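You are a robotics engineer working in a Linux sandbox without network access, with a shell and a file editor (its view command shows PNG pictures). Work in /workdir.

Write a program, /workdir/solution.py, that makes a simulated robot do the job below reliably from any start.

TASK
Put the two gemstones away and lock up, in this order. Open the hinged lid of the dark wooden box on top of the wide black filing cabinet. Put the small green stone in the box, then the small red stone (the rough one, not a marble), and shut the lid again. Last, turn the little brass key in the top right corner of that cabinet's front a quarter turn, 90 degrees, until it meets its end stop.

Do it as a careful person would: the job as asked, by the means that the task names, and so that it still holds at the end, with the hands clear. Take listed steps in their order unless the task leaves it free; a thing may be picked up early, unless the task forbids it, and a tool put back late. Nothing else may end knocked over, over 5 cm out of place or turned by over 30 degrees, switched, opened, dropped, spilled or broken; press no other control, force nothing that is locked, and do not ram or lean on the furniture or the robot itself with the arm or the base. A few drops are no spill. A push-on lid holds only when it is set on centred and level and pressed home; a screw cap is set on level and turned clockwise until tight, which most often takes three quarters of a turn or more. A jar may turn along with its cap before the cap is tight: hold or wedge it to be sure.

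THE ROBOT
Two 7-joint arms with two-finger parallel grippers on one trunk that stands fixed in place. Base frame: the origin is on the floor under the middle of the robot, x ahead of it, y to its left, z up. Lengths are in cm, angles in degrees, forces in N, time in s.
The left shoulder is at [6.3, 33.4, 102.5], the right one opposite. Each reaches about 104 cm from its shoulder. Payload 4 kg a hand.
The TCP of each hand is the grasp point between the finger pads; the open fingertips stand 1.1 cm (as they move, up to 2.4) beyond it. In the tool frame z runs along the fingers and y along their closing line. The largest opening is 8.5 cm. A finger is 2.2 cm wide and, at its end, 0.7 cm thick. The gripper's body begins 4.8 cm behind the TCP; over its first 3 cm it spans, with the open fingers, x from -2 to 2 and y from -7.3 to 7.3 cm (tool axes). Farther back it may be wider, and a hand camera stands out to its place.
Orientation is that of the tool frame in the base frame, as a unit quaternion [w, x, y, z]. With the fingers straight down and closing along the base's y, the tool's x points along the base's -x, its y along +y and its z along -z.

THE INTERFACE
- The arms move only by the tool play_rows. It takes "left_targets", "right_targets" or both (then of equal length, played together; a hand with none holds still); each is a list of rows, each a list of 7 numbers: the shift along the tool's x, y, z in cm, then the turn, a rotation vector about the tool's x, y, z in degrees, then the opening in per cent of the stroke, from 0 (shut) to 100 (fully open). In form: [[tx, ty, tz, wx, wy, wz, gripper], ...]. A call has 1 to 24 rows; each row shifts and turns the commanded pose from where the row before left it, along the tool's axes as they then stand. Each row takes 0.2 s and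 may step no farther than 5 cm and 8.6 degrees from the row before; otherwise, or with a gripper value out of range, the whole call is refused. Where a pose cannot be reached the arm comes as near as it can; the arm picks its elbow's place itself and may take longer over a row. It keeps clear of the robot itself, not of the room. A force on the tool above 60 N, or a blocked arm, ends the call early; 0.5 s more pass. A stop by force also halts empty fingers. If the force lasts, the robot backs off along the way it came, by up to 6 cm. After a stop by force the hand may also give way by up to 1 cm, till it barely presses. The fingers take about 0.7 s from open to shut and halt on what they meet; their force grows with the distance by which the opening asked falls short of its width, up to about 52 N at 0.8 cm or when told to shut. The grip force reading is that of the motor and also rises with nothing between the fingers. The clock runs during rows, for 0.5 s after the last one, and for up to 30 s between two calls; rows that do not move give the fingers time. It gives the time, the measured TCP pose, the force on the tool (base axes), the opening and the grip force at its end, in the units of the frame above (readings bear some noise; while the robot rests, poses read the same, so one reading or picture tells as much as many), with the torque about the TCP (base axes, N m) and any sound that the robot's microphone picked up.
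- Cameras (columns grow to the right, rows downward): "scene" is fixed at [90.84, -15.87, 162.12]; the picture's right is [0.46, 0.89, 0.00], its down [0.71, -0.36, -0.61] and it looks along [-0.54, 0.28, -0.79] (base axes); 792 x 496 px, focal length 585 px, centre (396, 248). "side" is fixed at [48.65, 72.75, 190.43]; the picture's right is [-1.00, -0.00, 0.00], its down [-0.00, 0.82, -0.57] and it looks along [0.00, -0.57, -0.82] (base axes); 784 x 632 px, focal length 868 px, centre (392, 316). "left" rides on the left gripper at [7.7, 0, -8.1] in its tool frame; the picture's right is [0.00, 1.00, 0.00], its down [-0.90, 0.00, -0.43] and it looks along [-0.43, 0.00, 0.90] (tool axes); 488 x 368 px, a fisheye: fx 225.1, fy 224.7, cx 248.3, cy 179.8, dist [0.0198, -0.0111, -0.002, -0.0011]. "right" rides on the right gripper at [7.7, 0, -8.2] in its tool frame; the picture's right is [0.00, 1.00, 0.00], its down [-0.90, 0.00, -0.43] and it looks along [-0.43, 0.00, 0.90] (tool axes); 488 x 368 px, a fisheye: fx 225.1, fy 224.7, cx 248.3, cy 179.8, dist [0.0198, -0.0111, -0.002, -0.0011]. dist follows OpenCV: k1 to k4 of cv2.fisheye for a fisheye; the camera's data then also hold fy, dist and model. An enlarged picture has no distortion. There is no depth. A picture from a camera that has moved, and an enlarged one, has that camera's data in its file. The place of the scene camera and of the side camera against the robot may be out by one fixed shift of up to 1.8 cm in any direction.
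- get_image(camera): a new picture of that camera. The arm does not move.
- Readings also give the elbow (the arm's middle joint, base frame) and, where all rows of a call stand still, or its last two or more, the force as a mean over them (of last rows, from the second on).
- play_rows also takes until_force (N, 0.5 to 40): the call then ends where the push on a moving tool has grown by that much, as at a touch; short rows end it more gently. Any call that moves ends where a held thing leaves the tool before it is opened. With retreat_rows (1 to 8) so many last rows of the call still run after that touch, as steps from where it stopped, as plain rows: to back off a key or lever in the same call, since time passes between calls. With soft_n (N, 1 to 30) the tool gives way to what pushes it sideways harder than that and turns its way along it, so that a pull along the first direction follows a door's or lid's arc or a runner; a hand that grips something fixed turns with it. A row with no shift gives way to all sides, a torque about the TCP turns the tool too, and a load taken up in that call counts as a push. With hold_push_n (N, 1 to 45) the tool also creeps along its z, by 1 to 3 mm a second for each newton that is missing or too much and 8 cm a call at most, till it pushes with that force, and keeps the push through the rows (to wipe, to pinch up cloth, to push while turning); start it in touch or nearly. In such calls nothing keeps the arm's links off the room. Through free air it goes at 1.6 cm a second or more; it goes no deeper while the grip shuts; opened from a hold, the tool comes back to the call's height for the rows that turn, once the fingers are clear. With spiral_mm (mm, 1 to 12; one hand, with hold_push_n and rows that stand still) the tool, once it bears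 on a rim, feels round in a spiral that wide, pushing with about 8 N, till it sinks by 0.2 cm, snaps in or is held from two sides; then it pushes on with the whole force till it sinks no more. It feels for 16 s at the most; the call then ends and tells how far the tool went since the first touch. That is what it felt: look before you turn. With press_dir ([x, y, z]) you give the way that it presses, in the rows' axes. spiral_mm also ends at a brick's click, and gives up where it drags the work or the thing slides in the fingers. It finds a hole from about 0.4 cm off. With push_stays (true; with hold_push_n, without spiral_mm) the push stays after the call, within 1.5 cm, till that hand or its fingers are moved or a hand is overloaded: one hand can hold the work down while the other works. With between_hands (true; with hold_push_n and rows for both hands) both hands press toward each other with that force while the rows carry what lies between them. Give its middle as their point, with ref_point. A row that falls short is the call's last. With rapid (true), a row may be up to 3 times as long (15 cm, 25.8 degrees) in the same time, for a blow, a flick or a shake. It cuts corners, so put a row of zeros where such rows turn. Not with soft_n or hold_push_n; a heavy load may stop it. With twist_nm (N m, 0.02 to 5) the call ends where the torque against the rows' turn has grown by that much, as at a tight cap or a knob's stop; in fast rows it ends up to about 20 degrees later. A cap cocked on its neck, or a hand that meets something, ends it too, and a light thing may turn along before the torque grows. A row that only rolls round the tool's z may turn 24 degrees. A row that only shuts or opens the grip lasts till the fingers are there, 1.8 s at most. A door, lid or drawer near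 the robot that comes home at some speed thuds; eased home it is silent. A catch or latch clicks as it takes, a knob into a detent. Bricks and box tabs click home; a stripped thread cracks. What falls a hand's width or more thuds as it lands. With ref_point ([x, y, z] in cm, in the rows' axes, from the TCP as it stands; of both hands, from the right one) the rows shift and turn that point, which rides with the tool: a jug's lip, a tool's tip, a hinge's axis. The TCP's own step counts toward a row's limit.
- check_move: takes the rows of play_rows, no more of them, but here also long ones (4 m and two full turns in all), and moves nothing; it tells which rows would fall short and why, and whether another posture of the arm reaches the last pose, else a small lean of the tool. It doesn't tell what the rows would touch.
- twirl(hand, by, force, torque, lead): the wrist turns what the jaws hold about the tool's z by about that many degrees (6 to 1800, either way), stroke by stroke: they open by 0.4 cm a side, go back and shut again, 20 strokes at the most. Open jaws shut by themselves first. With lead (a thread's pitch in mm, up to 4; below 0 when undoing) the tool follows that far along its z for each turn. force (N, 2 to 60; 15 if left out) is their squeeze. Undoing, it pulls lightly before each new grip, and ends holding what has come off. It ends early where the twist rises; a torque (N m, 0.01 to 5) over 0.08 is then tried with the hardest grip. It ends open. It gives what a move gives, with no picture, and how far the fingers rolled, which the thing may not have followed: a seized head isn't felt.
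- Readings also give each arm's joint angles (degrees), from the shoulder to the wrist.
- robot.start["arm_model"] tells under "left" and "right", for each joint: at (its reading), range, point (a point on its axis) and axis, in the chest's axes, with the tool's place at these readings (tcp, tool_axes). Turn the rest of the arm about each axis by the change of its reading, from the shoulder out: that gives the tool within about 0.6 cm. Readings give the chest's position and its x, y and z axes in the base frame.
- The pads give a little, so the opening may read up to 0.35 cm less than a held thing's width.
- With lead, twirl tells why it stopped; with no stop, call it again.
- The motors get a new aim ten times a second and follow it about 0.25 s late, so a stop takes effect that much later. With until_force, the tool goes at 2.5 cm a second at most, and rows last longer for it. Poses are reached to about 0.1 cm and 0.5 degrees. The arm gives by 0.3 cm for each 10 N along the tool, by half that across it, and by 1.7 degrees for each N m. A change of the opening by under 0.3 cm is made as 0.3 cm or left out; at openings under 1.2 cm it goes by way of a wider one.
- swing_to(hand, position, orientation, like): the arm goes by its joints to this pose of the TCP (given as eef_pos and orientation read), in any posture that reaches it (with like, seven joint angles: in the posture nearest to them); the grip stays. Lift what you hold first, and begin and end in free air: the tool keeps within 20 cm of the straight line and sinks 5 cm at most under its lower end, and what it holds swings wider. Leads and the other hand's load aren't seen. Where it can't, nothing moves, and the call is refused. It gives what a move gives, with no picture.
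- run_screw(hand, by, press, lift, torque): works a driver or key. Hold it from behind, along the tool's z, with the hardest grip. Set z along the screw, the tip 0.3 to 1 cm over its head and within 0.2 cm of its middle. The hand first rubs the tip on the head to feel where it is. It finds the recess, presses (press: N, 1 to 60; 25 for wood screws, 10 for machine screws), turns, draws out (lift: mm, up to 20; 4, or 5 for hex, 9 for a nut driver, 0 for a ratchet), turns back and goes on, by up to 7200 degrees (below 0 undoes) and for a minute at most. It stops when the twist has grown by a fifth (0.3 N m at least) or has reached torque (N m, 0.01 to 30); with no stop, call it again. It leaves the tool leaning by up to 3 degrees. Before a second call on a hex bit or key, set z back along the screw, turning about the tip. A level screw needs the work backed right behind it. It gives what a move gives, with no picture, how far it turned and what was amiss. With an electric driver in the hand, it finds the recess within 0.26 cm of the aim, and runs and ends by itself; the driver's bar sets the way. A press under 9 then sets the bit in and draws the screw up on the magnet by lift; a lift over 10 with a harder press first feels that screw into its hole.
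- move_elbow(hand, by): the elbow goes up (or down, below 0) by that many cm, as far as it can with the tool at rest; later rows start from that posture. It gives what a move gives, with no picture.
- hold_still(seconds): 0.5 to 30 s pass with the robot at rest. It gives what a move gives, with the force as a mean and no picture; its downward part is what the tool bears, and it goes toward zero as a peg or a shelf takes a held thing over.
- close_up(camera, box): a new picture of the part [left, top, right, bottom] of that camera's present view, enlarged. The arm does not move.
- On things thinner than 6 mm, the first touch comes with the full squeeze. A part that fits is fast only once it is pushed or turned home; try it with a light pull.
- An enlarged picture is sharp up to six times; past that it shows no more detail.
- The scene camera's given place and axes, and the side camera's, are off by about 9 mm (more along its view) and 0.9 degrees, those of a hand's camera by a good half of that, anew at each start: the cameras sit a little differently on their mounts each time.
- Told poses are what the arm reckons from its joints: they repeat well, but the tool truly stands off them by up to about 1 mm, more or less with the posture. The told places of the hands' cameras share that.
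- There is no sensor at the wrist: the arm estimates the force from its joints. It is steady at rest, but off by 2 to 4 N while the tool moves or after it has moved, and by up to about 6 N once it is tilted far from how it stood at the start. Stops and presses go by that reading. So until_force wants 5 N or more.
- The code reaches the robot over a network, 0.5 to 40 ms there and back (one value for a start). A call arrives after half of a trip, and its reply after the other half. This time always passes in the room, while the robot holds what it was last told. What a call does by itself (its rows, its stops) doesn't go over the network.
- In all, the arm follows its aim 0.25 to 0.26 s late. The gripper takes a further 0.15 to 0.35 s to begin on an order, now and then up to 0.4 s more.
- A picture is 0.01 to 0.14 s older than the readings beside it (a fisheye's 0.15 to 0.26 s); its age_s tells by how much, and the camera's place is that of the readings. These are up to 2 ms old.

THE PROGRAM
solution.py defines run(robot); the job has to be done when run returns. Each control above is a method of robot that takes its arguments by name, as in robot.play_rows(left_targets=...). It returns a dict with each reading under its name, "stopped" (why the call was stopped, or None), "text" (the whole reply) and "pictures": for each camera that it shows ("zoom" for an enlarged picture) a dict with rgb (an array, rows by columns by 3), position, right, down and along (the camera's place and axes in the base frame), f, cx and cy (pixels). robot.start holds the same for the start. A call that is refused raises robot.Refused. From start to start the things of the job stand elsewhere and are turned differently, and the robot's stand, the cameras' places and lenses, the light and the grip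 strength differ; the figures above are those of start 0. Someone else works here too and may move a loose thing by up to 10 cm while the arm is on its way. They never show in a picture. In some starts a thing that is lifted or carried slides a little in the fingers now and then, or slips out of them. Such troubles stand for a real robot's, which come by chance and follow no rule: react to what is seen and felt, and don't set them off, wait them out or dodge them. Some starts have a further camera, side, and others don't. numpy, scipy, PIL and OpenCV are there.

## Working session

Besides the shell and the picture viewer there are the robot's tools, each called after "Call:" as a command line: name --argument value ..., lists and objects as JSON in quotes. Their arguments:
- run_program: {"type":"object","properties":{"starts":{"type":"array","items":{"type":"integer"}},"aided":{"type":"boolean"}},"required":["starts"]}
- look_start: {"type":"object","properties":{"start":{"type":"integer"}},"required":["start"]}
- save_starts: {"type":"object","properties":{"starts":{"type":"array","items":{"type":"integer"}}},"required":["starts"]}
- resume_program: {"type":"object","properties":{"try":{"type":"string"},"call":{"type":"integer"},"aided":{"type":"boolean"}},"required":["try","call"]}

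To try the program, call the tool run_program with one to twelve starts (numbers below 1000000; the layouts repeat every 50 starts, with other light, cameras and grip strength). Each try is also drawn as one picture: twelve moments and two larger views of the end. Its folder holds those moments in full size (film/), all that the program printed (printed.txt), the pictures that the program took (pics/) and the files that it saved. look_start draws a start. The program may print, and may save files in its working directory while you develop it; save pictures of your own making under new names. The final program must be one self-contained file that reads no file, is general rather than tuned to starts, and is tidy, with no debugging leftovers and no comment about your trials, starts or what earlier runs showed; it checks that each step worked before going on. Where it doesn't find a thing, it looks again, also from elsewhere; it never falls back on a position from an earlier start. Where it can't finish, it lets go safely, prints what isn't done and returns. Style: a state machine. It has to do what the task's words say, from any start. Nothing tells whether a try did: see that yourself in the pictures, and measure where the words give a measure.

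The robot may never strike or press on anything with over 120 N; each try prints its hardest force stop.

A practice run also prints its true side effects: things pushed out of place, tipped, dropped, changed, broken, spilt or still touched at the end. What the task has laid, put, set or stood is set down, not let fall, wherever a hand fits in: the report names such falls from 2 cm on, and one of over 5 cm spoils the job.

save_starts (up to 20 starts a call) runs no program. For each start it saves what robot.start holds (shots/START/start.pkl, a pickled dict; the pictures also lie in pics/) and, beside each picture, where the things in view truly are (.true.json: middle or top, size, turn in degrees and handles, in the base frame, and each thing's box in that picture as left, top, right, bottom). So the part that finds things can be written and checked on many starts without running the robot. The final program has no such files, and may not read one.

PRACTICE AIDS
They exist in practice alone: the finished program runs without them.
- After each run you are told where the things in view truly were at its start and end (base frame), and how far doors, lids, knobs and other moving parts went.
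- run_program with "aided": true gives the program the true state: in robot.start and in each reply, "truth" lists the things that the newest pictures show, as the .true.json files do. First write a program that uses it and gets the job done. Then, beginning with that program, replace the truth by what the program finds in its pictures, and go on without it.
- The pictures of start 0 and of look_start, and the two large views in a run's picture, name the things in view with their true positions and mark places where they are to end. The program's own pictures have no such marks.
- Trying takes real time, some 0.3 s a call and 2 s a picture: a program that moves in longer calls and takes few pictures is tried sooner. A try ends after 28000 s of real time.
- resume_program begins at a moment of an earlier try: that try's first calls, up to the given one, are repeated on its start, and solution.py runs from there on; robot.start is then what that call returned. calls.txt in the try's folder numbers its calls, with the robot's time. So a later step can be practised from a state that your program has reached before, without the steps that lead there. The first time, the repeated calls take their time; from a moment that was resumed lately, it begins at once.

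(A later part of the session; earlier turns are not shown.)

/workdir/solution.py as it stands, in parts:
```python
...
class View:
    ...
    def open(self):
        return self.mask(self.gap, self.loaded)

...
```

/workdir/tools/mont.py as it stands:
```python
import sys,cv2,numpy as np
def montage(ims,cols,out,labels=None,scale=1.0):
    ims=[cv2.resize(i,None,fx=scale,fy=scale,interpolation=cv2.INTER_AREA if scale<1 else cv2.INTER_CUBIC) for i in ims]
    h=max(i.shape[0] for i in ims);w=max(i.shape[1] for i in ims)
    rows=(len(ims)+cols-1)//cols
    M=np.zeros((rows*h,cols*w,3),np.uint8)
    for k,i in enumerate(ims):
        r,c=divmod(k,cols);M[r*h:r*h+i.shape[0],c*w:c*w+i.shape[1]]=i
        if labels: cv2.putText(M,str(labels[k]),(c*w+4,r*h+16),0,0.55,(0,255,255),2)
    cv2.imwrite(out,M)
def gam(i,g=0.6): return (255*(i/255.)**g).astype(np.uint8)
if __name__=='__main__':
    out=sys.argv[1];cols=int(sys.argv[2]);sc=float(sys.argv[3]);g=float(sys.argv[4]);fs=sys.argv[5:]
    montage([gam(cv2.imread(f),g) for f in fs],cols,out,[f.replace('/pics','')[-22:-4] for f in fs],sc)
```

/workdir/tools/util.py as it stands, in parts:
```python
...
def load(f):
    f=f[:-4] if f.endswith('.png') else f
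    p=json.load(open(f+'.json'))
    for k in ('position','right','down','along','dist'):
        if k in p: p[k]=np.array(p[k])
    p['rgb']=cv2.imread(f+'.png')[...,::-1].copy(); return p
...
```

Call:
run_program --starts '[1023,1024,1025,1026,1027,1028,1029,1030,1031,1032,1033,1034]'

```text
start 1023: the program ran to its end; ended at 313 s after 181 calls; force stops 0; side effects: none; picture: runs/036_start1023/film.png
truly, at the start (base frame, cm): keepsake box lid middle [68.4, 0.2, 82.8], turned to -0.0 degrees (shut 0.0, open 100.0); malachite stone middle [61.5, 16.6, 72.9], turned 25.0 degrees; keepsake box middle [68.4, 0.2, 77.0], turned 89.0 degrees; jasper stone middle [57.5, 10.4, 72.9], turned -123.0 degrees; filing cabinet key middle [48.9, -13.5, 70.1], turned to -0.0 degrees (shut 0.0, open 90.0); marble middle [55.9, 24.0, 73.2], turned 0.0 degrees; marble middle [55.9, 26.0, 73.2], turned 0.0 degrees; marble middle [57.7, 25.0, 73.2], turned 0.0 degrees; small dish middle [56.5, 25.0, 72.9], turned 0.0 degrees
truly, at the end (base frame, cm): keepsake box lid middle [68.5, 0.3, 82.8], turned to -0.0 degrees (shut 0.0, open 100.0); malachite stone middle [69.9, 1.3, 73.8], turned 31.0 degrees; keepsake box middle [68.5, 0.3, 77.0], turned 89.0 degrees; jasper stone middle [70.4, -2.4, 73.8], turned 34.0 degrees; filing cabinet key middle [48.9, -13.5, 70.1], turned to 90.0 degrees (shut 0.0, open 90.0)
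truly, parts that move: keepsake box lid turns from 0 (shut) to 100 (open) degrees: -0 at the start, -0 to 96.4 on the way, -0 at the end; filing cabinet key turns from 0 (shut) to 90 (open) degrees: -0 at the start, -0 to 90 on the way, 90 at the end; wide filing cabinet upper drawer slides from 0 (shut) to 496 (open) mm: 0 at the start, 0 to 0 on the way, 0 at the end
Done.

start 1024: the program ran to its end; ended at 306 s after 178 calls; force stops 0; side effects: none; picture: runs/036_start1024/film.png
truly, at the start (base frame, cm): keepsake box lid middle [66.9, -11.5, 82.8], turned to -0.0 degrees (shut 0.0, open 100.0); malachite stone middle [59.6, 1.8, 72.9], turned -27.0 degrees; keepsake box middle [66.9, -11.5, 77.0], turned 82.0 degrees; jasper stone middle [79.2, 18.0, 72.9], turned -18.0 degrees; filing cabinet key middle [53.9, -13.5, 70.1], turned to -0.0 degrees (shut 0.0, open 90.0)
truly, at the end (base frame, cm): keepsake box lid middle [66.3, -11.4, 82.8], turned to -0.0 degrees (shut 0.0, open 100.0); malachite stone middle [65.8, -8.2, 73.8], turned -68.0 degrees; keepsake box middle [66.3, -11.4, 77.0], turned 81.0 degrees; jasper stone middle [65.2, -12.2, 73.6], turned -74.0 degrees; filing cabinet key middle [53.9, -13.5, 70.1], turned to 90.0 degrees (shut 0.0, open 90.0)
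truly, parts that move: keepsake box lid turns from 0 (shut) to 100 (open) degrees: -0 at the start, -0 to 97.9 on the way, -0 at the end; filing cabinet key turns from 0 (shut) to 90 (open) degrees: -0 at the start, -0 to 90 on the way, 90 at the end; wide filing cabinet upper drawer slides from 0 (shut) to 496 (open) mm: 0 at the start, 0 to 0 on the way, 0 at the end
Done.

start 1025: the program ran to its end; ended at 324 s after 210 calls; force stops 0; side effects: none; picture: runs/036_start1025/film.png
truly, at the start (base frame, cm): keepsake box lid middle [83.6, -10.3, 82.8], turned to -0.0 degrees (shut 0.0, open 100.0); malachite stone middle [67.1, 13.6, 72.9], turned 36.0 degrees; keepsake box middle [83.6, -10.3, 77.0], turned -74.0 degrees; jasper stone middle [82.3, 13.6, 72.9], turned -42.0 degrees; filing cabinet key middle [58.9, -13.5, 70.1], turned to -0.0 degrees (shut 0.0, open 90.0)
truly, at the end (base frame, cm): keepsake box lid middle [83.6, -10.3, 82.8], turned to -0.0 degrees (shut 0.0, open 100.0); malachite stone middle [86.2, -6.9, 73.8], turned 47.0 degrees; keepsake box middle [83.6, -10.3, 77.0], turned -74.0 degrees; jasper stone middle [85.2, -10.8, 73.6], turned -45.0 degrees; filing cabinet key middle [58.9, -13.5, 70.1], turned to 90.0 degrees (shut 0.0, open 90.0)
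truly, parts that move: keepsake box lid turns from 0 (shut) to 100 (open) degrees: -0 at the start, -0 to 89.5 on the way, -0 at the end; filing cabinet key turns from 0 (shut) to 90 (open) degrees: -0 at the start, -0 to 90 on the way, 90 at the end; wide filing cabinet upper drawer slides from 0 (shut) to 496 (open) mm: 0 at the start, 0 to 0 on the way, 0 at the end; narrow filing cabinet top drawer slides from 0 (shut) to 368 (open) mm: 0 at the start, 0 to 0 on the way, 0 at the end
pick_stone: the stone is not in the fingers
Done.

start 1026: the program ran to its end; ended at 325 s after 203 calls; force stops 0; side effects: none; picture: runs/036_start1026/film.png
truly, at the start (base frame, cm): keepsake box lid middle [81.9, -9.5, 82.8], turned to -0.0 degrees (shut 0.0, open 100.0); malachite stone middle [59.8, -1.1, 72.9], turned -12.0 degrees; keepsake box middle [81.9, -9.5, 77.0], turned 91.0 degrees; jasper stone middle [69.9, 14.0, 72.9], turned -49.0 degrees; filing cabinet key middle [53.9, -13.5, 70.1], turned to -0.0 degrees (shut 0.0, open 90.0)
truly, at the end (base frame, cm): keepsake box lid middle [81.6, -9.3, 82.8], turned to -0.0 degrees (shut 0.0, open 100.0); malachite stone middle [84.2, -6.5, 73.8], turned 29.0 degrees; keepsake box middle [81.6, -9.3, 77.0], turned 90.0 degrees; jasper stone middle [82.3, -9.4, 73.6], turned -48.0 degrees; filing cabinet key middle [53.9, -13.5, 70.1], turned to 90.0 degrees (shut 0.0, open 90.0)
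truly, parts that move: keepsake box lid turns from 0 (shut) to 100 (open) degrees: -0 at the start, -0 to 98.2 on the way, -0 at the end; filing cabinet key turns from 0 (shut) to 90 (open) degrees: -0 at the start, -0 to 90 on the way, 90 at the end; wide filing cabinet upper drawer slides from 0 (shut) to 496 (open) mm: 0 at the start, 0 to 0 on the way, 0 at the end
Done.

start 1027: the program ran to its end; ended at 309 s after 183 calls; force stops 0; side effects: none; picture: runs/036_start1027/film.png
truly, at the start (base frame, cm): keepsake box lid middle [76.3, -5.7, 82.8], turned to -0.0 degrees (shut 0.0, open 100.0); malachite stone middle [66.8, 21.9, 72.9], turned -175.0 degrees; keepsake box middle [76.3, -5.7, 77.0], turned 1.0 degrees; jasper stone middle [61.1, 12.6, 72.9], turned -56.0 degrees; filing cabinet key middle [53.9, -8.5, 70.1], turned to -0.0 degrees (shut 0.0, open 90.0)
truly, at the end (base frame, cm): keepsake box lid middle [76.3, -5.7, 82.8], turned to -0.0 degrees (shut 0.0, open 100.0); malachite stone middle [77.8, -2.4, 73.8], turned 116.0 degrees; keepsake box middle [76.3, -5.7, 77.0], turned 1.0 degrees; jasper stone middle [79.5, -6.8, 73.6], turned -42.0 degrees; filing cabinet key middle [53.9, -8.5, 70.1], turned to 90.0 degrees (shut 0.0, open 90.0)
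truly, parts that move: keepsake box lid turns from 0 (shut) to 100 (open) degrees: -0 at the start, -0 to 96 on the way, -0 at the end; filing cabinet key turns from 0 (shut) to 90 (open) degrees: -0 at the start, -0 to 90 on the way, 90 at the end; wide filing cabinet upper drawer slides from 0 (shut) to 496 (open) mm: 0 at the start, 0 to 0 on the way, 0 at the end
Done.

start 1028: the program ran to its end; ended at 294 s after 180 calls; force stops 0; side effects: none; picture: runs/036_start1028/film.png
truly, at the start (base frame, cm): keepsake box lid middle [82.6, -16.8, 82.8], turned to -0.0 degrees (shut 0.0, open 100.0); malachite stone middle [61.8, -3.2, 72.9], turned 30.0 degrees; keepsake box middle [82.6, -16.8, 77.0], turned 172.0 degrees; jasper stone middle [88.8, 15.0, 72.9], turned -102.0 degrees; filing cabinet key middle [53.9, -18.5, 70.1], turned to -0.0 degrees (shut 0.0, open 90.0); marble middle [60.9, 19.0, 73.2], turned 0.0 degrees; marble middle [60.9, 21.0, 73.2], turned 0.0 degrees; marble middle [62.7, 20.0, 73.2], turned 0.0 degrees; small dish middle [61.5, 20.0, 72.9], turned 0.0 degrees
truly, at the end (base frame, cm): keepsake box lid middle [82.4, -17.0, 82.8], turned to -0.0 degrees (shut 0.0, open 100.0); malachite stone middle [85.2, -15.3, 73.8], turned 27.0 degrees; keepsake box middle [82.4, -17.1, 77.0], turned 174.0 degrees; jasper stone middle [83.7, -20.7, 73.7], turned -101.0 degrees; filing cabinet key middle [53.9, -18.5, 70.1], turned to 90.0 degrees (shut 0.0, open 90.0)
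truly, parts that move: keepsake box lid turns from 0 (shut) to 100 (open) degrees: -0 at the start, -0 to 96.9 on the way, -0 at the end; filing cabinet key turns from 0 (shut) to 90 (open) degrees: -0 at the start, -0 to 90 on the way, 90 at the end; wide filing cabinet upper drawer slides from 0 (shut) to 496 (open) mm: 0 at the start, 0 to 0 on the way, 0 at the end; narrow filing cabinet top drawer slides from 0 (shut) to 368 (open) mm: 0 at the start, 0 to 0 on the way, 0 at the end
Done.

start 1029: the program ran to its end; ended at 324 s after 201 calls; force stops 0; side effects: none; picture: runs/036_start1029/film.png
truly, at the start (base frame, cm): keepsake box lid middle [69.0, -9.9, 82.8], turned to -0.0 degrees (shut 0.0, open 100.0); malachite stone middle [64.6, 3.8, 72.9], turned -56.0 degrees; keepsake box middle [69.0, -9.9, 77.0], turned -141.0 degrees; jasper stone middle [71.2, 16.9, 72.9], turned 95.0 degrees; filing cabinet key middle [53.9, -13.5, 70.1], turned to -0.0 degrees (shut 0.0, open 90.0)
truly, at the end (base frame, cm): keepsake box lid middle [68.9, -9.9, 82.8], turned to -0.0 degrees (shut 0.0, open 100.0); malachite stone middle [72.4, -8.6, 73.8], turned -107.0 degrees; keepsake box middle [69.0, -9.9, 77.0], turned -140.0 degrees; jasper stone middle [69.1, -12.9, 73.7], turned 94.0 degrees; filing cabinet key middle [53.9, -13.5, 70.1], turned to 90.0 degrees (shut 0.0, open 90.0)
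truly, parts that move: keepsake box lid turns from 0 (shut) to 100 (open) degrees: -0 at the start, -0 to 95.6 on the way, -0 at the end; filing cabinet key turns from 0 (shut) to 90 (open) degrees: -0 at the start, -0 to 90 on the way, 90 at the end; wide filing cabinet upper drawer slides from 0 (shut) to 496 (open) mm: 0 at the start, 0 to 0 on the way, 0 at the end
pick_stone: the green stone is not where it was
Done.

start 1030: the program ran to its end; ended at 322 s after 204 calls; force stops 0; side effects: none; picture: runs/036_start1030/film.png
truly, at the start (base frame, cm): keepsake box lid middle [81.1, -10.9, 82.8], turned to -0.0 degrees (shut 0.0, open 100.0); malachite stone middle [61.1, -14.7, 72.9], turned -28.0 degrees; keepsake box middle [81.1, -10.9, 77.0], turned -88.0 degrees; jasper stone middle [59.3, -7.9, 72.9], turned -155.0 degrees; filing cabinet key middle [48.9, -13.5, 70.1], turned to -0.0 degrees (shut 0.0, open 90.0); marble middle [55.9, 24.0, 73.2], turned 0.0 degrees; marble middle [57.7, 25.0, 73.2], turned 0.0 degrees; marble middle [55.9, 26.0, 73.2], turned 0.0 degrees; small dish middle [56.5, 25.0, 72.9], turned 0.0 degrees; clay goblet middle [84.0, 7.0, 80.6], turned 0.0 degrees
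truly, at the end (base frame, cm): keepsake box lid middle [81.0, -10.8, 82.8], turned to -0.0 degrees (shut 0.0, open 100.0); malachite stone middle [83.8, -8.1, 73.8], turned 35.0 degrees; keepsake box middle [81.0, -10.8, 77.0], turned -88.0 degrees; jasper stone middle [84.3, -12.9, 73.8], turned 142.0 degrees; filing cabinet key middle [48.9, -13.5, 70.1], turned to 90.0 degrees (shut 0.0, open 90.0)
truly, parts that move: keepsake box lid turns from 0 (shut) to 100 (open) degrees: -0 at the start, -0 to 96.9 on the way, -0 at the end; filing cabinet key turns from 0 (shut) to 90 (open) degrees: -0 at the start, -0 to 90 on the way, 90 at the end; wide filing cabinet upper drawer slides from 0 (shut) to 496 (open) mm: 0 at the start, 0 to 0 on the way, 0 at the end
pick_stone: the red stone is not where it was
Done.

start 1031: the program ran to its end; ended at 339 s after 201 calls; force stops 0; side effects: none; picture: runs/036_start1031/film.png
truly, at the start (base frame, cm): keepsake box lid middle [73.5, -10.0, 82.8], turned to -0.0 degrees (shut 0.0, open 100.0); malachite stone middle [66.4, 11.5, 72.9], turned -57.0 degrees; keepsake box middle [73.5, -10.0, 77.0], turned -108.0 degrees; jasper stone middle [71.7, 5.4, 72.9], turned 163.0 degrees; filing cabinet key middle [53.9, -13.5, 70.1], turned to -0.0 degrees (shut 0.0, open 90.0); marble middle [60.9, 24.0, 73.2], turned 0.0 degrees; marble middle [60.9, 26.0, 73.2], turned 0.0 degrees
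truly, at the end (base frame, cm): keepsake box lid middle [74.6, -10.1, 82.8], turned to -0.0 degrees (shut 0.0, open 100.0); malachite stone middle [76.8, -6.8, 73.8], turned -85.0 degrees; keepsake box middle [74.7, -10.2, 77.0], turned -108.0 degrees; jasper stone middle [76.3, -12.4, 73.7], turned -77.0 degrees; filing cabinet key middle [53.9, -13.5, 70.1], turned to 90.0 degrees (shut 0.0, open 90.0)
truly, parts that move: keepsake box lid turns from 0 (shut) to 100 (open) degrees: -0 at the start, -0 to 93 on the way, -0 at the end; filing cabinet key turns from 0 (shut) to 90 (open) degrees: -0 at the start, -0 to 90 on the way, 90 at the end; wide filing cabinet upper drawer slides from 0 (shut) to 496 (open) mm: 0 at the start, 0 to 0 on the way, 0 at the end
pick_stone: the stone is not in the fingers
Done.

start 1032: the program ran to its end; ended at 307 s after 190 calls; force stops 0; side effects: none; picture: runs/036_start1032/film.png
truly, at the start (base frame, cm): keepsake box lid middle [69.2, -15.5, 82.8], turned to -0.0 degrees (shut 0.0, open 100.0); malachite stone middle [54.5, -6.4, 72.9], turned 83.0 degrees; keepsake box middle [69.2, -15.5, 77.0], turned -27.0 degrees; jasper stone middle [89.1, 15.2, 72.9], turned 69.0 degrees; filing cabinet key middle [48.9, -18.5, 70.1], turned to -0.0 degrees (shut 0.0, open 90.0)
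truly, at the end (base frame, cm): keepsake box lid middle [69.2, -15.2, 82.8], turned to -0.0 degrees (shut 0.0, open 100.0); malachite stone middle [71.6, -14.4, 73.7], turned -180.0 degrees; keepsake box middle [69.2, -15.2, 77.0], turned -28.0 degrees; jasper stone middle [72.9, -17.9, 73.6], turned -125.0 degrees; filing cabinet key middle [48.9, -18.5, 70.1], turned to 90.0 degrees (shut 0.0, open 90.0)
truly, parts that move: keepsake box lid turns from 0 (shut) to 100 (open) degrees: -0 at the start, -0 to 97.2 on the way, -0 at the end; filing cabinet key turns from 0 (shut) to 90 (open) degrees: -0 at the start, -0 to 90 on the way, 90 at the end; wide filing cabinet upper drawer slides from 0 (shut) to 496 (open) mm: 0 at the start, 0 to 0 on the way, 0 at the end; narrow filing cabinet top drawer slides from 0 (shut) to 368 (open) mm: 0 at the start, 0 to 0 on the way, 0 at the end
Done.

start 1033: the program ran to its end; ended at 311 s after 182 calls; force stops 0; side effects: none; picture: runs/036_start1033/film.png
truly, at the start (base frame, cm): keepsake box lid middle [66.5, -9.0, 82.8], turned to -0.0 degrees (shut 0.0, open 100.0); malachite stone middle [81.3, -5.3, 72.9], turned 58.0 degrees; keepsake box middle [66.5, -9.0, 77.0], turned 41.0 degrees; jasper stone middle [75.5, 18.4, 72.9], turned 128.0 degrees; filing cabinet key middle [53.9, -13.5, 70.1], turned to -0.0 degrees (shut 0.0, open 90.0)
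truly, at the end (base frame, cm): keepsake box lid middle [66.8, -9.3, 82.8], turned to -0.0 degrees (shut 0.0, open 100.0); malachite stone middle [67.5, -6.4, 73.8], turned 77.0 degrees; keepsake box middle [66.7, -9.3, 77.0], turned 40.0 degrees; jasper stone middle [67.3, -9.7, 73.6], turned 8.0 degrees; filing cabinet key middle [53.9, -13.5, 70.1], turned to 90.0 degrees (shut 0.0, open 90.0)
truly, parts that move: keepsake box lid turns from 0 (shut) to 100 (open) degrees: -0 at the start, -0 to 96.8 on the way, -0 at the end; filing cabinet key turns from 0 (shut) to 90 (open) degrees: -0 at the start, -0 to 90 on the way, 90 at the end; wide filing cabinet upper drawer slides from 0 (shut) to 496 (open) mm: 0 at the start, 0 to 0 on the way, 0 at the end
Done.

start 1034: the program ran to its end; ended at 287 s after 171 calls; force stops 0; side effects: none; picture: runs/036_start1034/film.png
truly, at the start (base frame, cm): keepsake box lid middle [58.7, -1.7, 82.8], turned to -0.0 degrees (shut 0.0, open 100.0); malachite stone middle [61.5, 20.2, 72.9], turned 116.0 degrees; keepsake box middle [58.7, -1.7, 77.0], turned 148.0 degrees; jasper stone middle [69.7, 12.8, 72.9], turned -38.0 degrees; filing cabinet key middle [48.9, -8.5, 70.1], turned to -0.0 degrees (shut 0.0, open 90.0)
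truly, at the end (base frame, cm): keepsake box lid middle [58.8, -1.5, 82.8], turned to -0.0 degrees (shut 0.0, open 100.0); malachite stone middle [57.8, -3.3, 73.8], turned 96.0 degrees; keepsake box middle [58.8, -1.5, 77.0], turned 148.0 degrees; jasper stone middle [60.1, -0.4, 73.8], turned -6.0 degrees; filing cabinet key middle [48.9, -8.5, 70.1], turned to 90.0 degrees (shut 0.0, open 90.0); marble middle [55.9, 31.0, 73.2], turned 0.0 degrees; marble middle [55.9, 29.0, 73.2], turned 0.0 degrees
truly, parts that move: keepsake box lid turns from 0 (shut) to 100 (open) degrees: -0 at the start, -0 to 98.3 on the way, -0 at the end; filing cabinet key turns from 0 (shut) to 90 (open) degrees: -0 at the start, -0 to 90 on the way, 90 at the end; wide filing cabinet upper drawer slides from 0 (shut) to 496 (open) mm: 0 at the start, 0 to 0 on the way, 0 at the end
Done.
```

```bash
cd /workdir && cp solution.py tools/solution_036.py
cat > /tmp/seq.py <<'EOF'
import glob,json,sys,os
for d in sys.argv[1:]:
    print(d, ' '.join(f"{os.path.basename(f)[:5]}{[round(x) for x in json.load(open(f))['position']]}".replace(' ','') for f in sorted(glob.glob(f'/workdir/runs/{d}/pics/*.json'))[16:48]))
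EOF
python3 /tmp/seq.py 036_start1025 036_start1031; for s in 1025 1031; do echo $s; awk '{printf "%s:%s ", $2, substr($4,1,2)}' runs/036_start$s/calls.txt | cut -c430-1250; echo; done
```

```text
036_start1025 053_z[76,-13,105] 054_r[76,-13,105] 058_z[77,-12,98] 072_r[77,-16,113] 073_z[77,-16,113] 077_z[66,14,94] 083_z[70,17,93] 088_z[71,18,84] 100_r[82,-10,99] 101_z[82,-10,99] 111_r[79,-10,108] 112_z[79,-10,108] 115_z[76,14,93] 120_z[78,9,93] 124_z[82,13,86] 136_r[79,-9,107] 137_z[79,-9,107] 142_r[78,9,114] 145_z[75,15,94] 149_z[80,16,95] 154_z[80,16,86] 165_r[83,-6,99] 166_z[83,-6,99] 175_r[81,-10,111] 176_z[81,-10,111] 181_z[87,-9,119] 182_r[87,-9,119] 185_z[89,-9,112] 200_r[82,-11,116] 201_z[82,-11,116] 207_z[54,-30,80] 210_z[45,-17,82]
036_start1031 051_z[51,-3,79] 064_r[71,-5,116] 065_z[71,-5,116] 069_z[66,12,95] 074_z[54,21,86] 078_z[57,18,78] 089_r[71,-4,99] 090_z[71,-4,99] 100_r[72,-5,116] 101_z[72,-5,116] 105_z[70,4,96] 109_z[73,5,94] 114_z[75,4,85] 125_r[73,-8,109] 126_z[73,-8,109] 130_r[74,9,114] 133_z[70,5,96] 138_z[73,5,94] 142_z[75,4,85] 153_r[70,-3,97] 154_z[70,-3,97] 163_r[72,-6,116] 164_z[72,-6,116] 169_z[68,-8,111] 170_r[68,-8,111] 173_z[69,-9,105] 188_r[73,-11,117] 189_z[73,-11,117] 196_z[50,-30,81] 199_z[40,-18,83] 206_z[60,-14,87] 220_z[60,-30,69]
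1025
 90.3:sw 92.2:pl 93.2:ho 93.2:ge 93.2:cl 97.5:sw 98.5:ho 98.5:cl 101.2:sw 103.1:sw 104.6:pl 105.6:ho 105.6:cl 107.2:pl 109.3:pl 110.3:ho 110.3:cl 111.7:pl 112.8:pl 114.6:pl 119.3:sw 121.0:sw 122.5:sw 123.5:sw 125.1:sw 126.2:ho 126.2:ge 126.2:cl 129.9:pl 133.6:pl 135.1:pl 137.3:pl 139.0:sw 140.3:pl 141.3:ho 141.4:ge 141.4:cl 146.2:sw 147.2:ho 147.2:cl 150.3:sw 151.6:pl 152.6:ho 152.6:cl 154.2:pl 156.1:pl 157.1:ho 157.1:cl 158.3:pl 159.4:pl 161.4:pl 162.5:ho 164.2:sw 165.8:sw 166.9:sw 168.6:pl 169.6:ho 169.6:ge 169.7:cl 173.4:sw 175.2:sw 176.2:ho 176.3:ge 177.7:sw 178.7:ho 178.7:cl 181.5:sw 182.8:pl 183.8:ho 183.8:cl 185.0:pl 187.1:pl 188.1:ho 188.1:cl 189.3:pl 190.4:pl 192.2:pl 196.9:sw 198.6:sw 199.8:sw 202.3:sw 203.9:sw 204.9:ho 204.9:ge 204.9:cl 208.5:pl 212.2:pl 213.7:pl 215.8:pl 217.5:sw 218.7:pl 219.7:ho 

1031
93.1:cl 96.1:sw 97.4:pl 98.5:ho 98.5:cl 99.6:pl 101.3:pl 102.3:ho 102.3:cl 103.7:pl 104.8:pl 106.5:pl 110.8:sw 112.2:sw 113.2:sw 114.5:sw 115.5:ho 115.5:ge 115.5:cl 118.8:pl 122.9:pl 124.0:pl 126.1:pl 130.0:sw 131.5:pl 132.5:ho 132.6:ge 132.6:cl 140.3:sw 141.4:ho 141.4:cl 143.8:sw 144.9:pl 145.9:ho 145.9:cl 148.0:pl 150.0:pl 151.0:ho 151.0:cl 152.9:pl 154.2:pl 155.5:pl 156.6:ho 158.2:sw 160.2:sw 161.2:sw 163.0:pl 164.0:ho 164.0:ge 164.0:cl 172.1:sw 173.1:ho 173.1:ge 178.3:sw 179.3:ho 179.3:cl 181.9:sw 183.2:pl 184.2:ho 184.2:cl 185.6:pl 187.5:pl 188.5:ho 188.5:cl 189.8:pl 191.1:pl 193.1:pl 197.3:sw 198.7:sw 205.9:sw 207.7:sw 208.7:ho 208.7:ge 208.7:cl 212.2:pl 216.0:pl 217.5:pl 219.4:pl 223.1:sw 224.4:pl 225.4:ho 225.4:ge 225.4:cl 233.2:sw 234.7:pl 235.7:ho 235.8:cl 235.8:ge 239.2:pl 240.2:ho 240.3:cl 243.8:ch
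```

```bash
cd /workdir && A=runs/036_start1025/pics; B=runs/036_start1031/pics; python3 tools/mont.py view/a.jpg 4 0.62 0.55 $A/115_zoom.png $A/124_zoom.png $A/145_zoom.png $A/154_zoom.png $B/105_zoom.png $B/114_zoom.png $B/133_zoom.png $B/142_zoom.png
```

```text
(no output)
```

View /workdir/view/a.jpg

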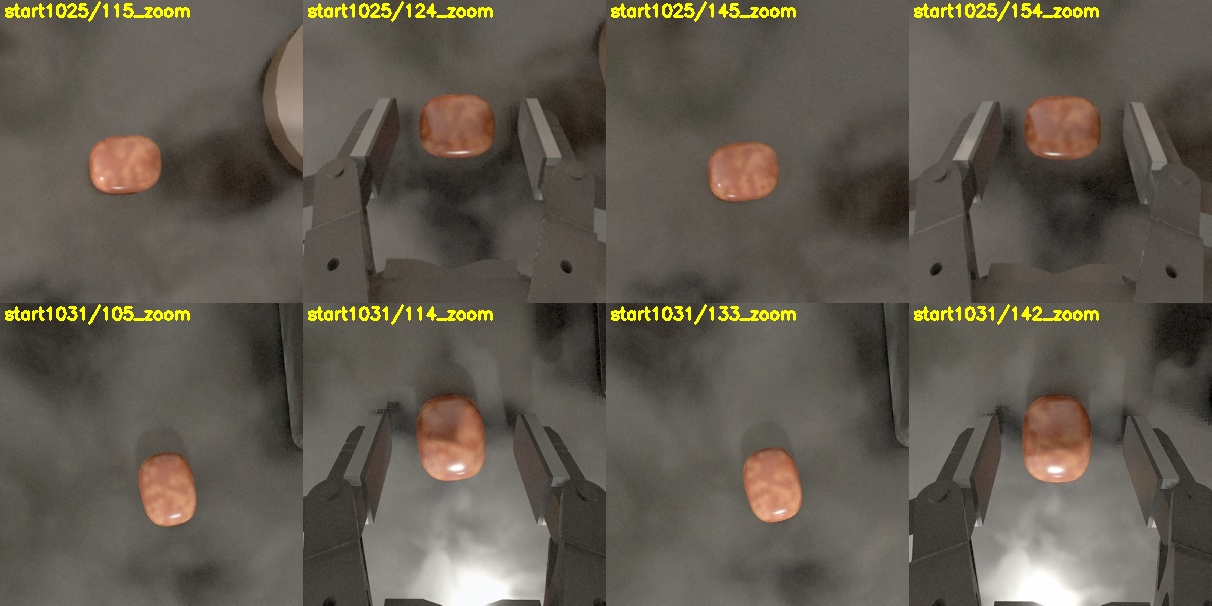

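Call:
run_program --starts '[1066,1035,1036,1037,1038,1039,1040,1041,1042,1043,1044,1045]'

```text
start 1066: the program ran to its end; ended at 320 s after 189 calls; force stops 0; side effects: none; picture: runs/037_start1066/film.png
truly, at the start (base frame, cm): keepsake box lid middle [66.4, -5.6, 82.8], turned to -0.0 degrees (shut 0.0, open 100.0); malachite stone middle [75.3, 25.7, 72.9], turned 110.0 degrees; keepsake box middle [66.4, -5.6, 77.0], turned -110.0 degrees; jasper stone middle [73.1, 7.4, 72.9], turned 41.0 degrees; filing cabinet key middle [53.9, -8.5, 70.1], turned to -0.0 degrees (shut 0.0, open 90.0)
truly, at the end (base frame, cm): keepsake box lid middle [67.3, -5.9, 82.8], turned to -0.0 degrees (shut 0.0, open 100.0); malachite stone middle [69.3, -9.6, 73.8], turned 126.0 degrees; keepsake box middle [67.4, -5.9, 77.0], turned -110.0 degrees; jasper stone middle [66.8, -4.7, 73.6], turned 12.0 degrees; filing cabinet key middle [53.9, -8.5, 70.1], turned to 90.0 degrees (shut 0.0, open 90.0)
truly, parts that move: keepsake box lid turns from 0 (shut) to 100 (open) degrees: -0 at the start, -0 to 93.3 on the way, -0 at the end; filing cabinet key turns from 0 (shut) to 90 (open) degrees: -0 at the start, -0 to 90 on the way, 90 at the end; wide filing cabinet upper drawer slides from 0 (shut) to 496 (open) mm: 0 at the start, 0 to 0 on the way, 0 at the end; narrow filing cabinet top drawer slides from 0 (shut) to 368 (open) mm: 0 at the start, 0 to 0 on the way, 0 at the end
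Done.

start 1035: the program ran to its end; ended at 302 s after 183 calls; force stops 0; side effects: none; picture: runs/037_start1035/film.png
truly, at the start (base frame, cm): keepsake box lid middle [86.0, -12.0, 82.8], turned to -0.0 degrees (shut 0.0, open 100.0); malachite stone middle [70.4, 20.2, 72.9], turned 179.0 degrees; keepsake box middle [86.0, -12.0, 77.0], turned 175.0 degrees; jasper stone middle [74.4, -7.5, 72.9], turned -154.0 degrees; filing cabinet key middle [48.9, -13.5, 70.1], turned to -0.0 degrees (shut 0.0, open 90.0)
truly, at the end (base frame, cm): keepsake box lid middle [85.8, -12.0, 82.8], turned to -0.0 degrees (shut 0.0, open 100.0); malachite stone middle [89.2, -12.6, 73.6], turned -150.0 degrees; keepsake box middle [85.8, -12.0, 77.0], turned 176.0 degrees; jasper stone middle [87.3, -10.1, 73.6], turned -7.0 degrees; filing cabinet key middle [48.9, -13.5, 70.1], turned to 90.0 degrees (shut 0.0, open 90.0)
truly, parts that move: keepsake box lid turns from 0 (shut) to 100 (open) degrees: -0 at the start, -0 to 97.3 on the way, -0 at the end; filing cabinet key turns from 0 (shut) to 90 (open) degrees: -0 at the start, -0 to 90 on the way, 90 at the end; wide filing cabinet upper drawer slides from 0 (shut) to 496 (open) mm: 0 at the start, 0 to 0 on the way, 0 at the end; narrow filing cabinet top drawer slides from 0 (shut) to 368 (open) mm: 0 at the start, 0 to 0 on the way, 0 at the end
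Done.

start 1036: the program ran to its end; ended at 331 s after 197 calls; force stops 0; side effects: none; picture: runs/037_start1036/film.png
truly, at the start (base frame, cm): keepsake box lid middle [77.2, 2.2, 82.8], turned to -0.0 degrees (shut 0.0, open 100.0); malachite stone middle [63.3, 17.4, 72.9], turned 137.0 degrees; keepsake box middle [77.2, 2.2, 77.0], turned -4.0 degrees; jasper stone middle [77.4, 19.1, 72.9], turned -145.0 degrees; filing cabinet key middle [58.9, -13.5, 70.1], turned to -0.0 degrees (shut 0.0, open 90.0); marble middle [65.9, 24.0, 73.2], turned 0.0 degrees; marble middle [65.9, 26.0, 73.2], turned 0.0 degrees
truly, at the end (base frame, cm): keepsake box lid middle [77.2, 2.3, 82.8], turned to -0.0 degrees (shut 0.0, open 100.0); malachite stone middle [80.4, 6.7, 73.8], turned 38.0 degrees; keepsake box middle [77.2, 2.3, 77.0], turned -3.0 degrees; jasper stone middle [78.9, 2.8, 73.6], turned 175.0 degrees; filing cabinet key middle [58.9, -13.5, 70.1], turned to 90.0 degrees (shut 0.0, open 90.0)
truly, parts that move: keepsake box lid turns from 0 (shut) to 100 (open) degrees: -0 at the start, -0 to 95.7 on the way, -0 at the end; filing cabinet key turns from 0 (shut) to 90 (open) degrees: -0 at the start, -0 to 90 on the way, 90 at the end; wide filing cabinet upper drawer slides from 0 (shut) to 496 (open) mm: 0 at the start, 0 to 0 on the way, 0 at the end
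Done.

start 1037: the program ran to its end; ended at 305 s after 184 calls; force stops 0; side effects: none; picture: runs/037_start1037/film.png
truly, at the start (base frame, cm): keepsake box lid middle [74.0, -11.0, 82.8], turned to -0.0 degrees (shut 0.0, open 100.0); malachite stone middle [54.8, 12.3, 72.9], turned -48.0 degrees; keepsake box middle [74.0, -11.0, 77.0], turned 133.0 degrees; jasper stone middle [70.1, 9.2, 72.9], turned 136.0 degrees; filing cabinet key middle [48.9, -13.5, 70.1], turned to -0.0 degrees (shut 0.0, open 90.0); marble middle [55.9, 24.0, 73.2], turned 0.0 degrees; marble middle [55.9, 26.0, 73.2], turned 0.0 degrees; marble middle [57.7, 25.0, 73.2], turned 0.0 degrees; small dish middle [56.5, 25.0, 72.9], turned 0.0 degrees
truly, at the end (base frame, cm): keepsake box lid middle [73.9, -11.0, 82.8], turned to -0.0 degrees (shut 0.0, open 100.0); malachite stone middle [76.5, -10.9, 73.8], turned -23.0 degrees; keepsake box middle [73.9, -11.1, 77.0], turned 134.0 degrees; jasper stone middle [72.5, -11.2, 73.6], turned 170.0 degrees; filing cabinet key middle [48.9, -13.5, 70.1], turned to 90.0 degrees (shut 0.0, open 90.0)
truly, parts that move: keepsake box lid turns from 0 (shut) to 100 (open) degrees: -0 at the start, -0 to 97.1 on the way, -0 at the end; filing cabinet key turns from 0 (shut) to 90 (open) degrees: -0 at the start, -0 to 90 on the way, 90 at the end; wide filing cabinet upper drawer slides from 0 (shut) to 496 (open) mm: 0 at the start, 0 to 0 on the way, 0 at the end
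Done.

start 1038: the program ran to its end; ended at 320 s after 202 calls; force stops 0; side effects: none; picture: runs/037_start1038/film.png
truly, at the start (base frame, cm): keepsake box lid middle [79.3, -15.6, 82.8], turned to -0.0 degrees (shut 0.0, open 100.0); malachite stone middle [62.4, -9.3, 72.9], turned 112.0 degrees; keepsake box middle [79.3, -15.6, 77.0], turned -150.0 degrees; jasper stone middle [63.9, 6.7, 72.9], turned -44.0 degrees; filing cabinet key middle [53.9, -18.5, 70.1], turned to -0.0 degrees (shut 0.0, open 90.0)
truly, at the end (base frame, cm): keepsake box lid middle [79.3, -15.6, 82.8], turned to -0.0 degrees (shut 0.0, open 100.0); malachite stone middle [82.4, -16.5, 73.8], turned -29.0 degrees; keepsake box middle [79.3, -15.6, 77.0], turned -150.0 degrees; jasper stone middle [80.8, -13.1, 73.7], turned 78.0 degrees; filing cabinet key middle [53.9, -18.5, 70.1], turned to 90.0 degrees (shut 0.0, open 90.0)
truly, parts that move: keepsake box lid turns from 0 (shut) to 100 (open) degrees: -0 at the start, -0 to 96.9 on the way, -0 at the end; filing cabinet key turns from 0 (shut) to 90 (open) degrees: -0 at the start, -0 to 90 on the way, 90 at the end; wide filing cabinet upper drawer slides from 0 (shut) to 496 (open) mm: 0 at the start, 0 to 0 on the way, 0 at the end; narrow filing cabinet top drawer slides from 0 (shut) to 368 (open) mm: 0 at the start, 0 to 0 on the way, 0 at the end
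stow_stone: the right arm was stopped on its way (stopped (right hand): the held thing left the tool; the commanded pose is now the measured one)
Done.

start 1039: the program ran to its end; ended at 327 s after 203 calls; force stops 0; side effects: none; picture: runs/037_start1039/film.png
truly, at the start (base frame, cm): keepsake box lid middle [79.2, -10.1, 82.8], turned to -0.0 degrees (shut 0.0, open 100.0); malachite stone middle [77.5, 8.6, 72.9], turned -140.0 degrees; keepsake box middle [79.2, -10.1, 77.0], turned -19.0 degrees; jasper stone middle [60.4, -0.5, 72.9], turned -66.0 degrees; filing cabinet key middle [53.9, -13.5, 70.1], turned to -0.0 degrees (shut 0.0, open 90.0)
truly, at the end (base frame, cm): keepsake box lid middle [79.3, -10.0, 82.8], turned to -0.0 degrees (shut 0.0, open 100.0); malachite stone middle [81.8, -8.1, 74.3], turned 89.0 degrees; keepsake box middle [79.3, -10.0, 77.0], turned -19.0 degrees; jasper stone middle [82.5, -12.2, 73.7], turned -74.0 degrees; filing cabinet key middle [53.9, -13.5, 70.1], turned to 90.0 degrees (shut 0.0, open 90.0)
truly, parts that move: keepsake box lid turns from 0 (shut) to 100 (open) degrees: -0 at the start, -0 to 96.7 on the way, -0 at the end; filing cabinet key turns from 0 (shut) to 90 (open) degrees: -0 at the start, -0 to 90 on the way, 90 at the end; wide filing cabinet upper drawer slides from 0 (shut) to 496 (open) mm: 0 at the start, 0 to 0 on the way, 0 at the end; fan speed dial turns from 0 (shut) to 120 (open) degrees: -0 at the start, -0 to -0 on the way, -0 at the end
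pick_stone: the red stone is not where it was
Done.

start 1040: the program ran to its end; ended at 272 s after 174 calls; force stops 0; side effects: none; picture: runs/037_start1040/film.png
truly, at the start (base frame, cm): keepsake box lid middle [60.0, -17.3, 82.8], turned to -0.0 degrees (shut 0.0, open 100.0); malachite stone middle [60.5, 1.1, 72.9], turned 49.0 degrees; keepsake box middle [60.0, -17.3, 77.0], turned 95.0 degrees; jasper stone middle [73.5, 13.9, 72.9], turned -39.0 degrees; filing cabinet key middle [48.9, -18.5, 70.1], turned to -0.0 degrees (shut 0.0, open 90.0)
truly, at the end (base frame, cm): keepsake box lid middle [60.2, -17.4, 82.8], turned to -0.0 degrees (shut 0.0, open 100.0); malachite stone middle [61.7, -15.2, 73.7], turned 46.0 degrees; keepsake box middle [60.2, -17.4, 77.0], turned 96.0 degrees; jasper stone middle [59.7, -19.2, 73.6], turned -32.0 degrees; filing cabinet key middle [48.9, -18.5, 70.1], turned to 90.0 degrees (shut 0.0, open 90.0)
truly, parts that move: keepsake box lid turns from 0 (shut) to 100 (open) degrees: -0 at the start, -0 to 97.2 on the way, -0 at the end; filing cabinet key turns from 0 (shut) to 90 (open) degrees: -0 at the start, -0 to 90 on the way, 90 at the end; wide filing cabinet upper drawer slides from 0 (shut) to 496 (open) mm: 0 at the start, 0 to 0 on the way, 0 at the end; narrow filing cabinet top drawer slides from 0 (shut) to 368 (open) mm: 0 at the start, 0 to 0 on the way, 0 at the end
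Done.

start 1041: the program ran to its end; ended at 295 s after 179 calls; force stops 0; side effects: none; picture: runs/037_start1041/film.png
truly, at the start (base frame, cm): keepsake box lid middle [69.0, -10.0, 82.8], turned to -0.0 degrees (shut 0.0, open 100.0); malachite stone middle [70.1, 13.4, 72.9], turned 84.0 degrees; keepsake box middle [69.0, -10.0, 77.0], turned 147.0 degrees; jasper stone middle [67.5, 7.0, 72.9], turned -31.0 degrees; filing cabinet key middle [58.9, -13.5, 70.1], turned to -0.0 degrees (shut 0.0, open 90.0)
truly, at the end (base frame, cm): keepsake box lid middle [69.0, -10.2, 82.8], turned to -0.0 degrees (shut 0.0, open 100.0); malachite stone middle [71.8, -10.8, 73.6], turned 100.0 degrees; keepsake box middle [69.0, -10.3, 77.0], turned 147.0 degrees; jasper stone middle [67.4, -10.3, 73.6], turned 12.0 degrees; filing cabinet key middle [58.9, -13.5, 70.1], turned to 90.0 degrees (shut 0.0, open 90.0)
truly, parts that move: keepsake box lid turns from 0 (shut) to 100 (open) degrees: -0 at the start, -0 to 97.7 on the way, -0 at the end; filing cabinet key turns from 0 (shut) to 90 (open) degrees: -0 at the start, -0 to 90 on the way, 90 at the end; wide filing cabinet upper drawer slides from 0 (shut) to 496 (open) mm: 0 at the start, 0 to 0 on the way, 0 at the end
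Done.

start 1042: the program ran to its end; ended at 306 s after 185 calls; force stops 0; side effects: none; picture: runs/037_start1042/film.png
truly, at the start (base frame, cm): keepsake box lid middle [74.3, -3.3, 82.8], turned to -0.0 degrees (shut 0.0, open 100.0); malachite stone middle [75.6, 24.1, 72.9], turned 166.0 degrees; keepsake box middle [74.3, -3.3, 77.0], turned -15.0 degrees; jasper stone middle [68.5, 17.3, 72.9], turned -146.0 degrees; filing cabinet key middle [58.9, -8.5, 70.1], turned to -0.0 degrees (shut 0.0, open 90.0)
truly, at the end (base frame, cm): keepsake box lid middle [74.2, -3.2, 82.8], turned to -0.0 degrees (shut 0.0, open 100.0); malachite stone middle [76.4, -2.9, 73.7], turned -179.0 degrees; keepsake box middle [74.2, -3.2, 77.0], turned -15.0 degrees; jasper stone middle [74.1, -0.2, 73.8], turned 131.0 degrees; filing cabinet key middle [58.9, -8.5, 70.1], turned to 90.0 degrees (shut 0.0, open 90.0)
truly, parts that move: keepsake box lid turns from 0 (shut) to 100 (open) degrees: -0 at the start, -0 to 97.3 on the way, -0 at the end; filing cabinet key turns from 0 (shut) to 90 (open) degrees: -0 at the start, -0 to 90 on the way, 90 at the end; wide filing cabinet upper drawer slides from 0 (shut) to 496 (open) mm: 0 at the start, 0 to 0 on the way, 0 at the end
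Done.

start 1043: the program ran to its end; ended at 314 s after 193 calls; force stops 0; side effects: none; picture: runs/037_start1043/film.png
truly, at the start (base frame, cm): keepsake box lid middle [80.3, -16.1, 82.8], turned to -0.0 degrees (shut 0.0, open 100.0); malachite stone middle [67.0, -20.0, 72.9], turned -29.0 degrees; keepsake box middle [80.3, -16.1, 77.0], turned -42.0 degrees; jasper stone middle [61.8, 10.0, 72.9], turned -158.0 degrees; filing cabinet key middle [53.9, -18.5, 70.1], turned to -0.0 degrees (shut 0.0, open 90.0); marble middle [60.9, 19.0, 73.2], turned 0.0 degrees; marble middle [60.9, 21.0, 73.2], turned 0.0 degrees; marble middle [62.7, 20.0, 73.2], turned 0.0 degrees; small dish middle [61.5, 20.0, 72.9], turned 0.0 degrees
truly, at the end (base frame, cm): keepsake box lid middle [80.3, -15.9, 82.8], turned to -0.0 degrees (shut 0.0, open 100.0); malachite stone middle [83.3, -16.0, 73.8], turned -15.0 degrees; keepsake box middle [80.3, -15.9, 77.0], turned -41.0 degrees; jasper stone middle [81.6, -12.3, 73.8], turned -92.0 degrees; filing cabinet key middle [53.9, -18.5, 70.1], turned to 90.0 degrees (shut 0.0, open 90.0)
truly, parts that move: keepsake box lid turns from 0 (shut) to 100 (open) degrees: -0 at the start, -0 to 96.1 on the way, -0 at the end; filing cabinet key turns from 0 (shut) to 90 (open) degrees: -0 at the start, -0 to 90 on the way, 90 at the end; wide filing cabinet upper drawer slides from 0 (shut) to 496 (open) mm: 0 at the start, 0 to 0 on the way, 0 at the end
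pick_stone: the red stone is not where it was
Done.

start 1044: the program ran to its end; ended at 305 s after 177 calls; force stops 0; side effects: none; picture: runs/037_start1044/film.png
truly, at the start (base frame, cm): keepsake box lid middle [82.9, -5.2, 82.8], turned to -0.0 degrees (shut 0.0, open 100.0); malachite stone middle [66.8, -3.8, 72.9], turned 41.0 degrees; keepsake box middle [82.9, -5.2, 77.0], turned -20.0 degrees; jasper stone middle [80.2, 22.5, 72.9], turned 29.0 degrees; filing cabinet key middle [58.9, -8.5, 70.1], turned to -0.0 degrees (shut 0.0, open 90.0)
truly, at the end (base frame, cm): keepsake box lid middle [82.9, -5.2, 82.8], turned to -0.0 degrees (shut 0.0, open 100.0); malachite stone middle [88.7, -2.3, 73.8], turned -2.0 degrees; keepsake box middle [82.9, -5.2, 77.0], turned -20.0 degrees; jasper stone middle [85.1, -4.2, 73.6], turned 49.0 degrees; filing cabinet key middle [58.9, -8.5, 70.1], turned to 90.0 degrees (shut 0.0, open 90.0)
truly, parts that move: keepsake box lid turns from 0 (shut) to 100 (open) degrees: -0 at the start, -0 to 95.2 on the way, -0 at the end; filing cabinet key turns from 0 (shut) to 90 (open) degrees: -0 at the start, -0 to 90 on the way, 90 at the end; wide filing cabinet upper drawer slides from 0 (shut) to 496 (open) mm: 0 at the start, 0 to 0 on the way, 0 at the end
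Done.

start 1045: the program ran to its end; ended at 313 s after 193 calls; force stops 0; side effects: none; picture: runs/037_start1045/film.png
truly, at the start (base frame, cm): keepsake box lid middle [65.5, -3.7, 82.8], turned to -0.0 degrees (shut 0.0, open 100.0); malachite stone middle [61.5, 16.1, 72.9], turned 126.0 degrees; keepsake box middle [65.5, -3.7, 77.0], turned -155.0 degrees; jasper stone middle [67.6, 19.1, 72.9], turned -42.0 degrees; filing cabinet key middle [48.9, -13.5, 70.1], turned to -0.0 degrees (shut 0.0, open 90.0)
truly, at the end (base frame, cm): keepsake box lid middle [65.5, -3.8, 82.8], turned to -0.0 degrees (shut 0.0, open 100.0); malachite stone middle [66.8, 0.3, 73.8], turned 51.0 degrees; keepsake box middle [65.5, -3.8, 77.0], turned -153.0 degrees; jasper stone middle [65.4, -3.9, 73.6], turned -22.0 degrees; filing cabinet key middle [48.9, -13.5, 70.1], turned to 90.0 degrees (shut 0.0, open 90.0)
truly, parts that move: keepsake box lid turns from 0 (shut) to 100 (open) degrees: -0 at the start, -0 to 97.5 on the way, -0 at the end; filing cabinet key turns from 0 (shut) to 90 (open) degrees: -0 at the start, -0 to 90 on the way, 90 at the end; wide filing cabinet upper drawer slides from 0 (shut) to 496 (open) mm: 0 at the start, 0 to 0 on the way, 0 at the end
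Done.
```

```bash
cd /workdir; python3 /tmp/seq.py 037_start1038; awk '{printf "%s:%s ", $2, substr($4,1,2)}' runs/037_start1038/calls.txt | cut -c400-1200; echo; cmp solution.py runs/037_start1045/solution.py && cmp solution.py runs/036_start1023/solution.py && echo same; grep -n "open(\|pickle\|truth\|SPY\|imwrite\|imread" solution.py; grep -n "print(" solution.py
```

```text
037_start1038 051_z[68,6,82] 064_r[73,-14,119] 065_z[73,-14,119] 069_z[63,-6,95] 074_z[58,-3,92] 079_z[58,-3,83] 090_r[85,-17,100] 091_z[85,-17,100] 101_r[78,-12,110] 102_z[78,-12,110] 105_z[65,9,95] 111_z[69,1,92] 116_z[69,1,83] 126_r[79,-12,108] 127_z[79,-12,108] 131_r[78,0,123] 134_z[68,10,95] 139_z[68,13,94] 143_z[71,12,85] 155_r[79,-13,100] 156_z[79,-13,100] 166_r[72,-17,115] 167_z[72,-17,115] 173_z[85,-26,120] 174_r[85,-26,120] 177_z[86,-25,113] 192_r[76,-11,117] 193_z[76,-11,117] 200_z[49,-35,82] 203_z[39,-25,86] 210_z[60,-19,87] 223_z[60,-35,70]
.8:ho 77.8:ge 77.8:cl 81.9:sw 82.9:ho 82.9:cl 88.3:sw 89.6:pl 90.6:ho 90.6:cl 91.7:pl 93.4:pl 94.4:ho 94.4:cl 95.5:pl 96.6:pl 98.4:pl 102.4:sw 106.8:sw 108.7:sw 110.0:sw 111.0:ho 111.0:ge 111.0:cl 114.0:pl 117.7:pl 119.4:pl 121.3:pl 123.2:sw 124.8:pl 125.8:ho 125.8:ge 125.8:cl 129.6:sw 130.6:ho 130.6:cl 134.2:sw 136.1:sw 137.4:pl 138.4:ho 138.4:cl 139.5:pl 141.4:pl 142.4:ho 142.4:cl 143.5:pl 144.8:pl 146.6:pl 150.8:sw 151.8:ho 155.0:sw 156.7:pl 157.7:ho 157.7:ge 157.7:cl 162.8:sw 163.8:ho 163.8:ge 166.4:sw 167.4:ho 167.4:cl 170.8:sw 171.9:pl 172.9:ho 172.9:cl 174.2:pl 176.3:pl 177.3:ho 177.3:cl 178.5:pl 179.6:pl 181.3:pl 186.6:sw 189.1:sw 190.6:sw 192.9:sw 194.4:sw 195.4:ho 195.4:ge 195.4:cl 198.6:pl 202.1:pl 203.2:pl 205.2:pl 207.4:sw 209.3:sw 211.0:pl 212.0:ho 212.0:ge 212.0:cl 216.4:sw 2

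same
1001:    def open(self):
1767:                print(f"{state.__name__}: {trouble}")
2210:                print(f"finish: {trouble}")
2217:        print("Not done: " + "; ".join(undone) if undone else "Done.")
```

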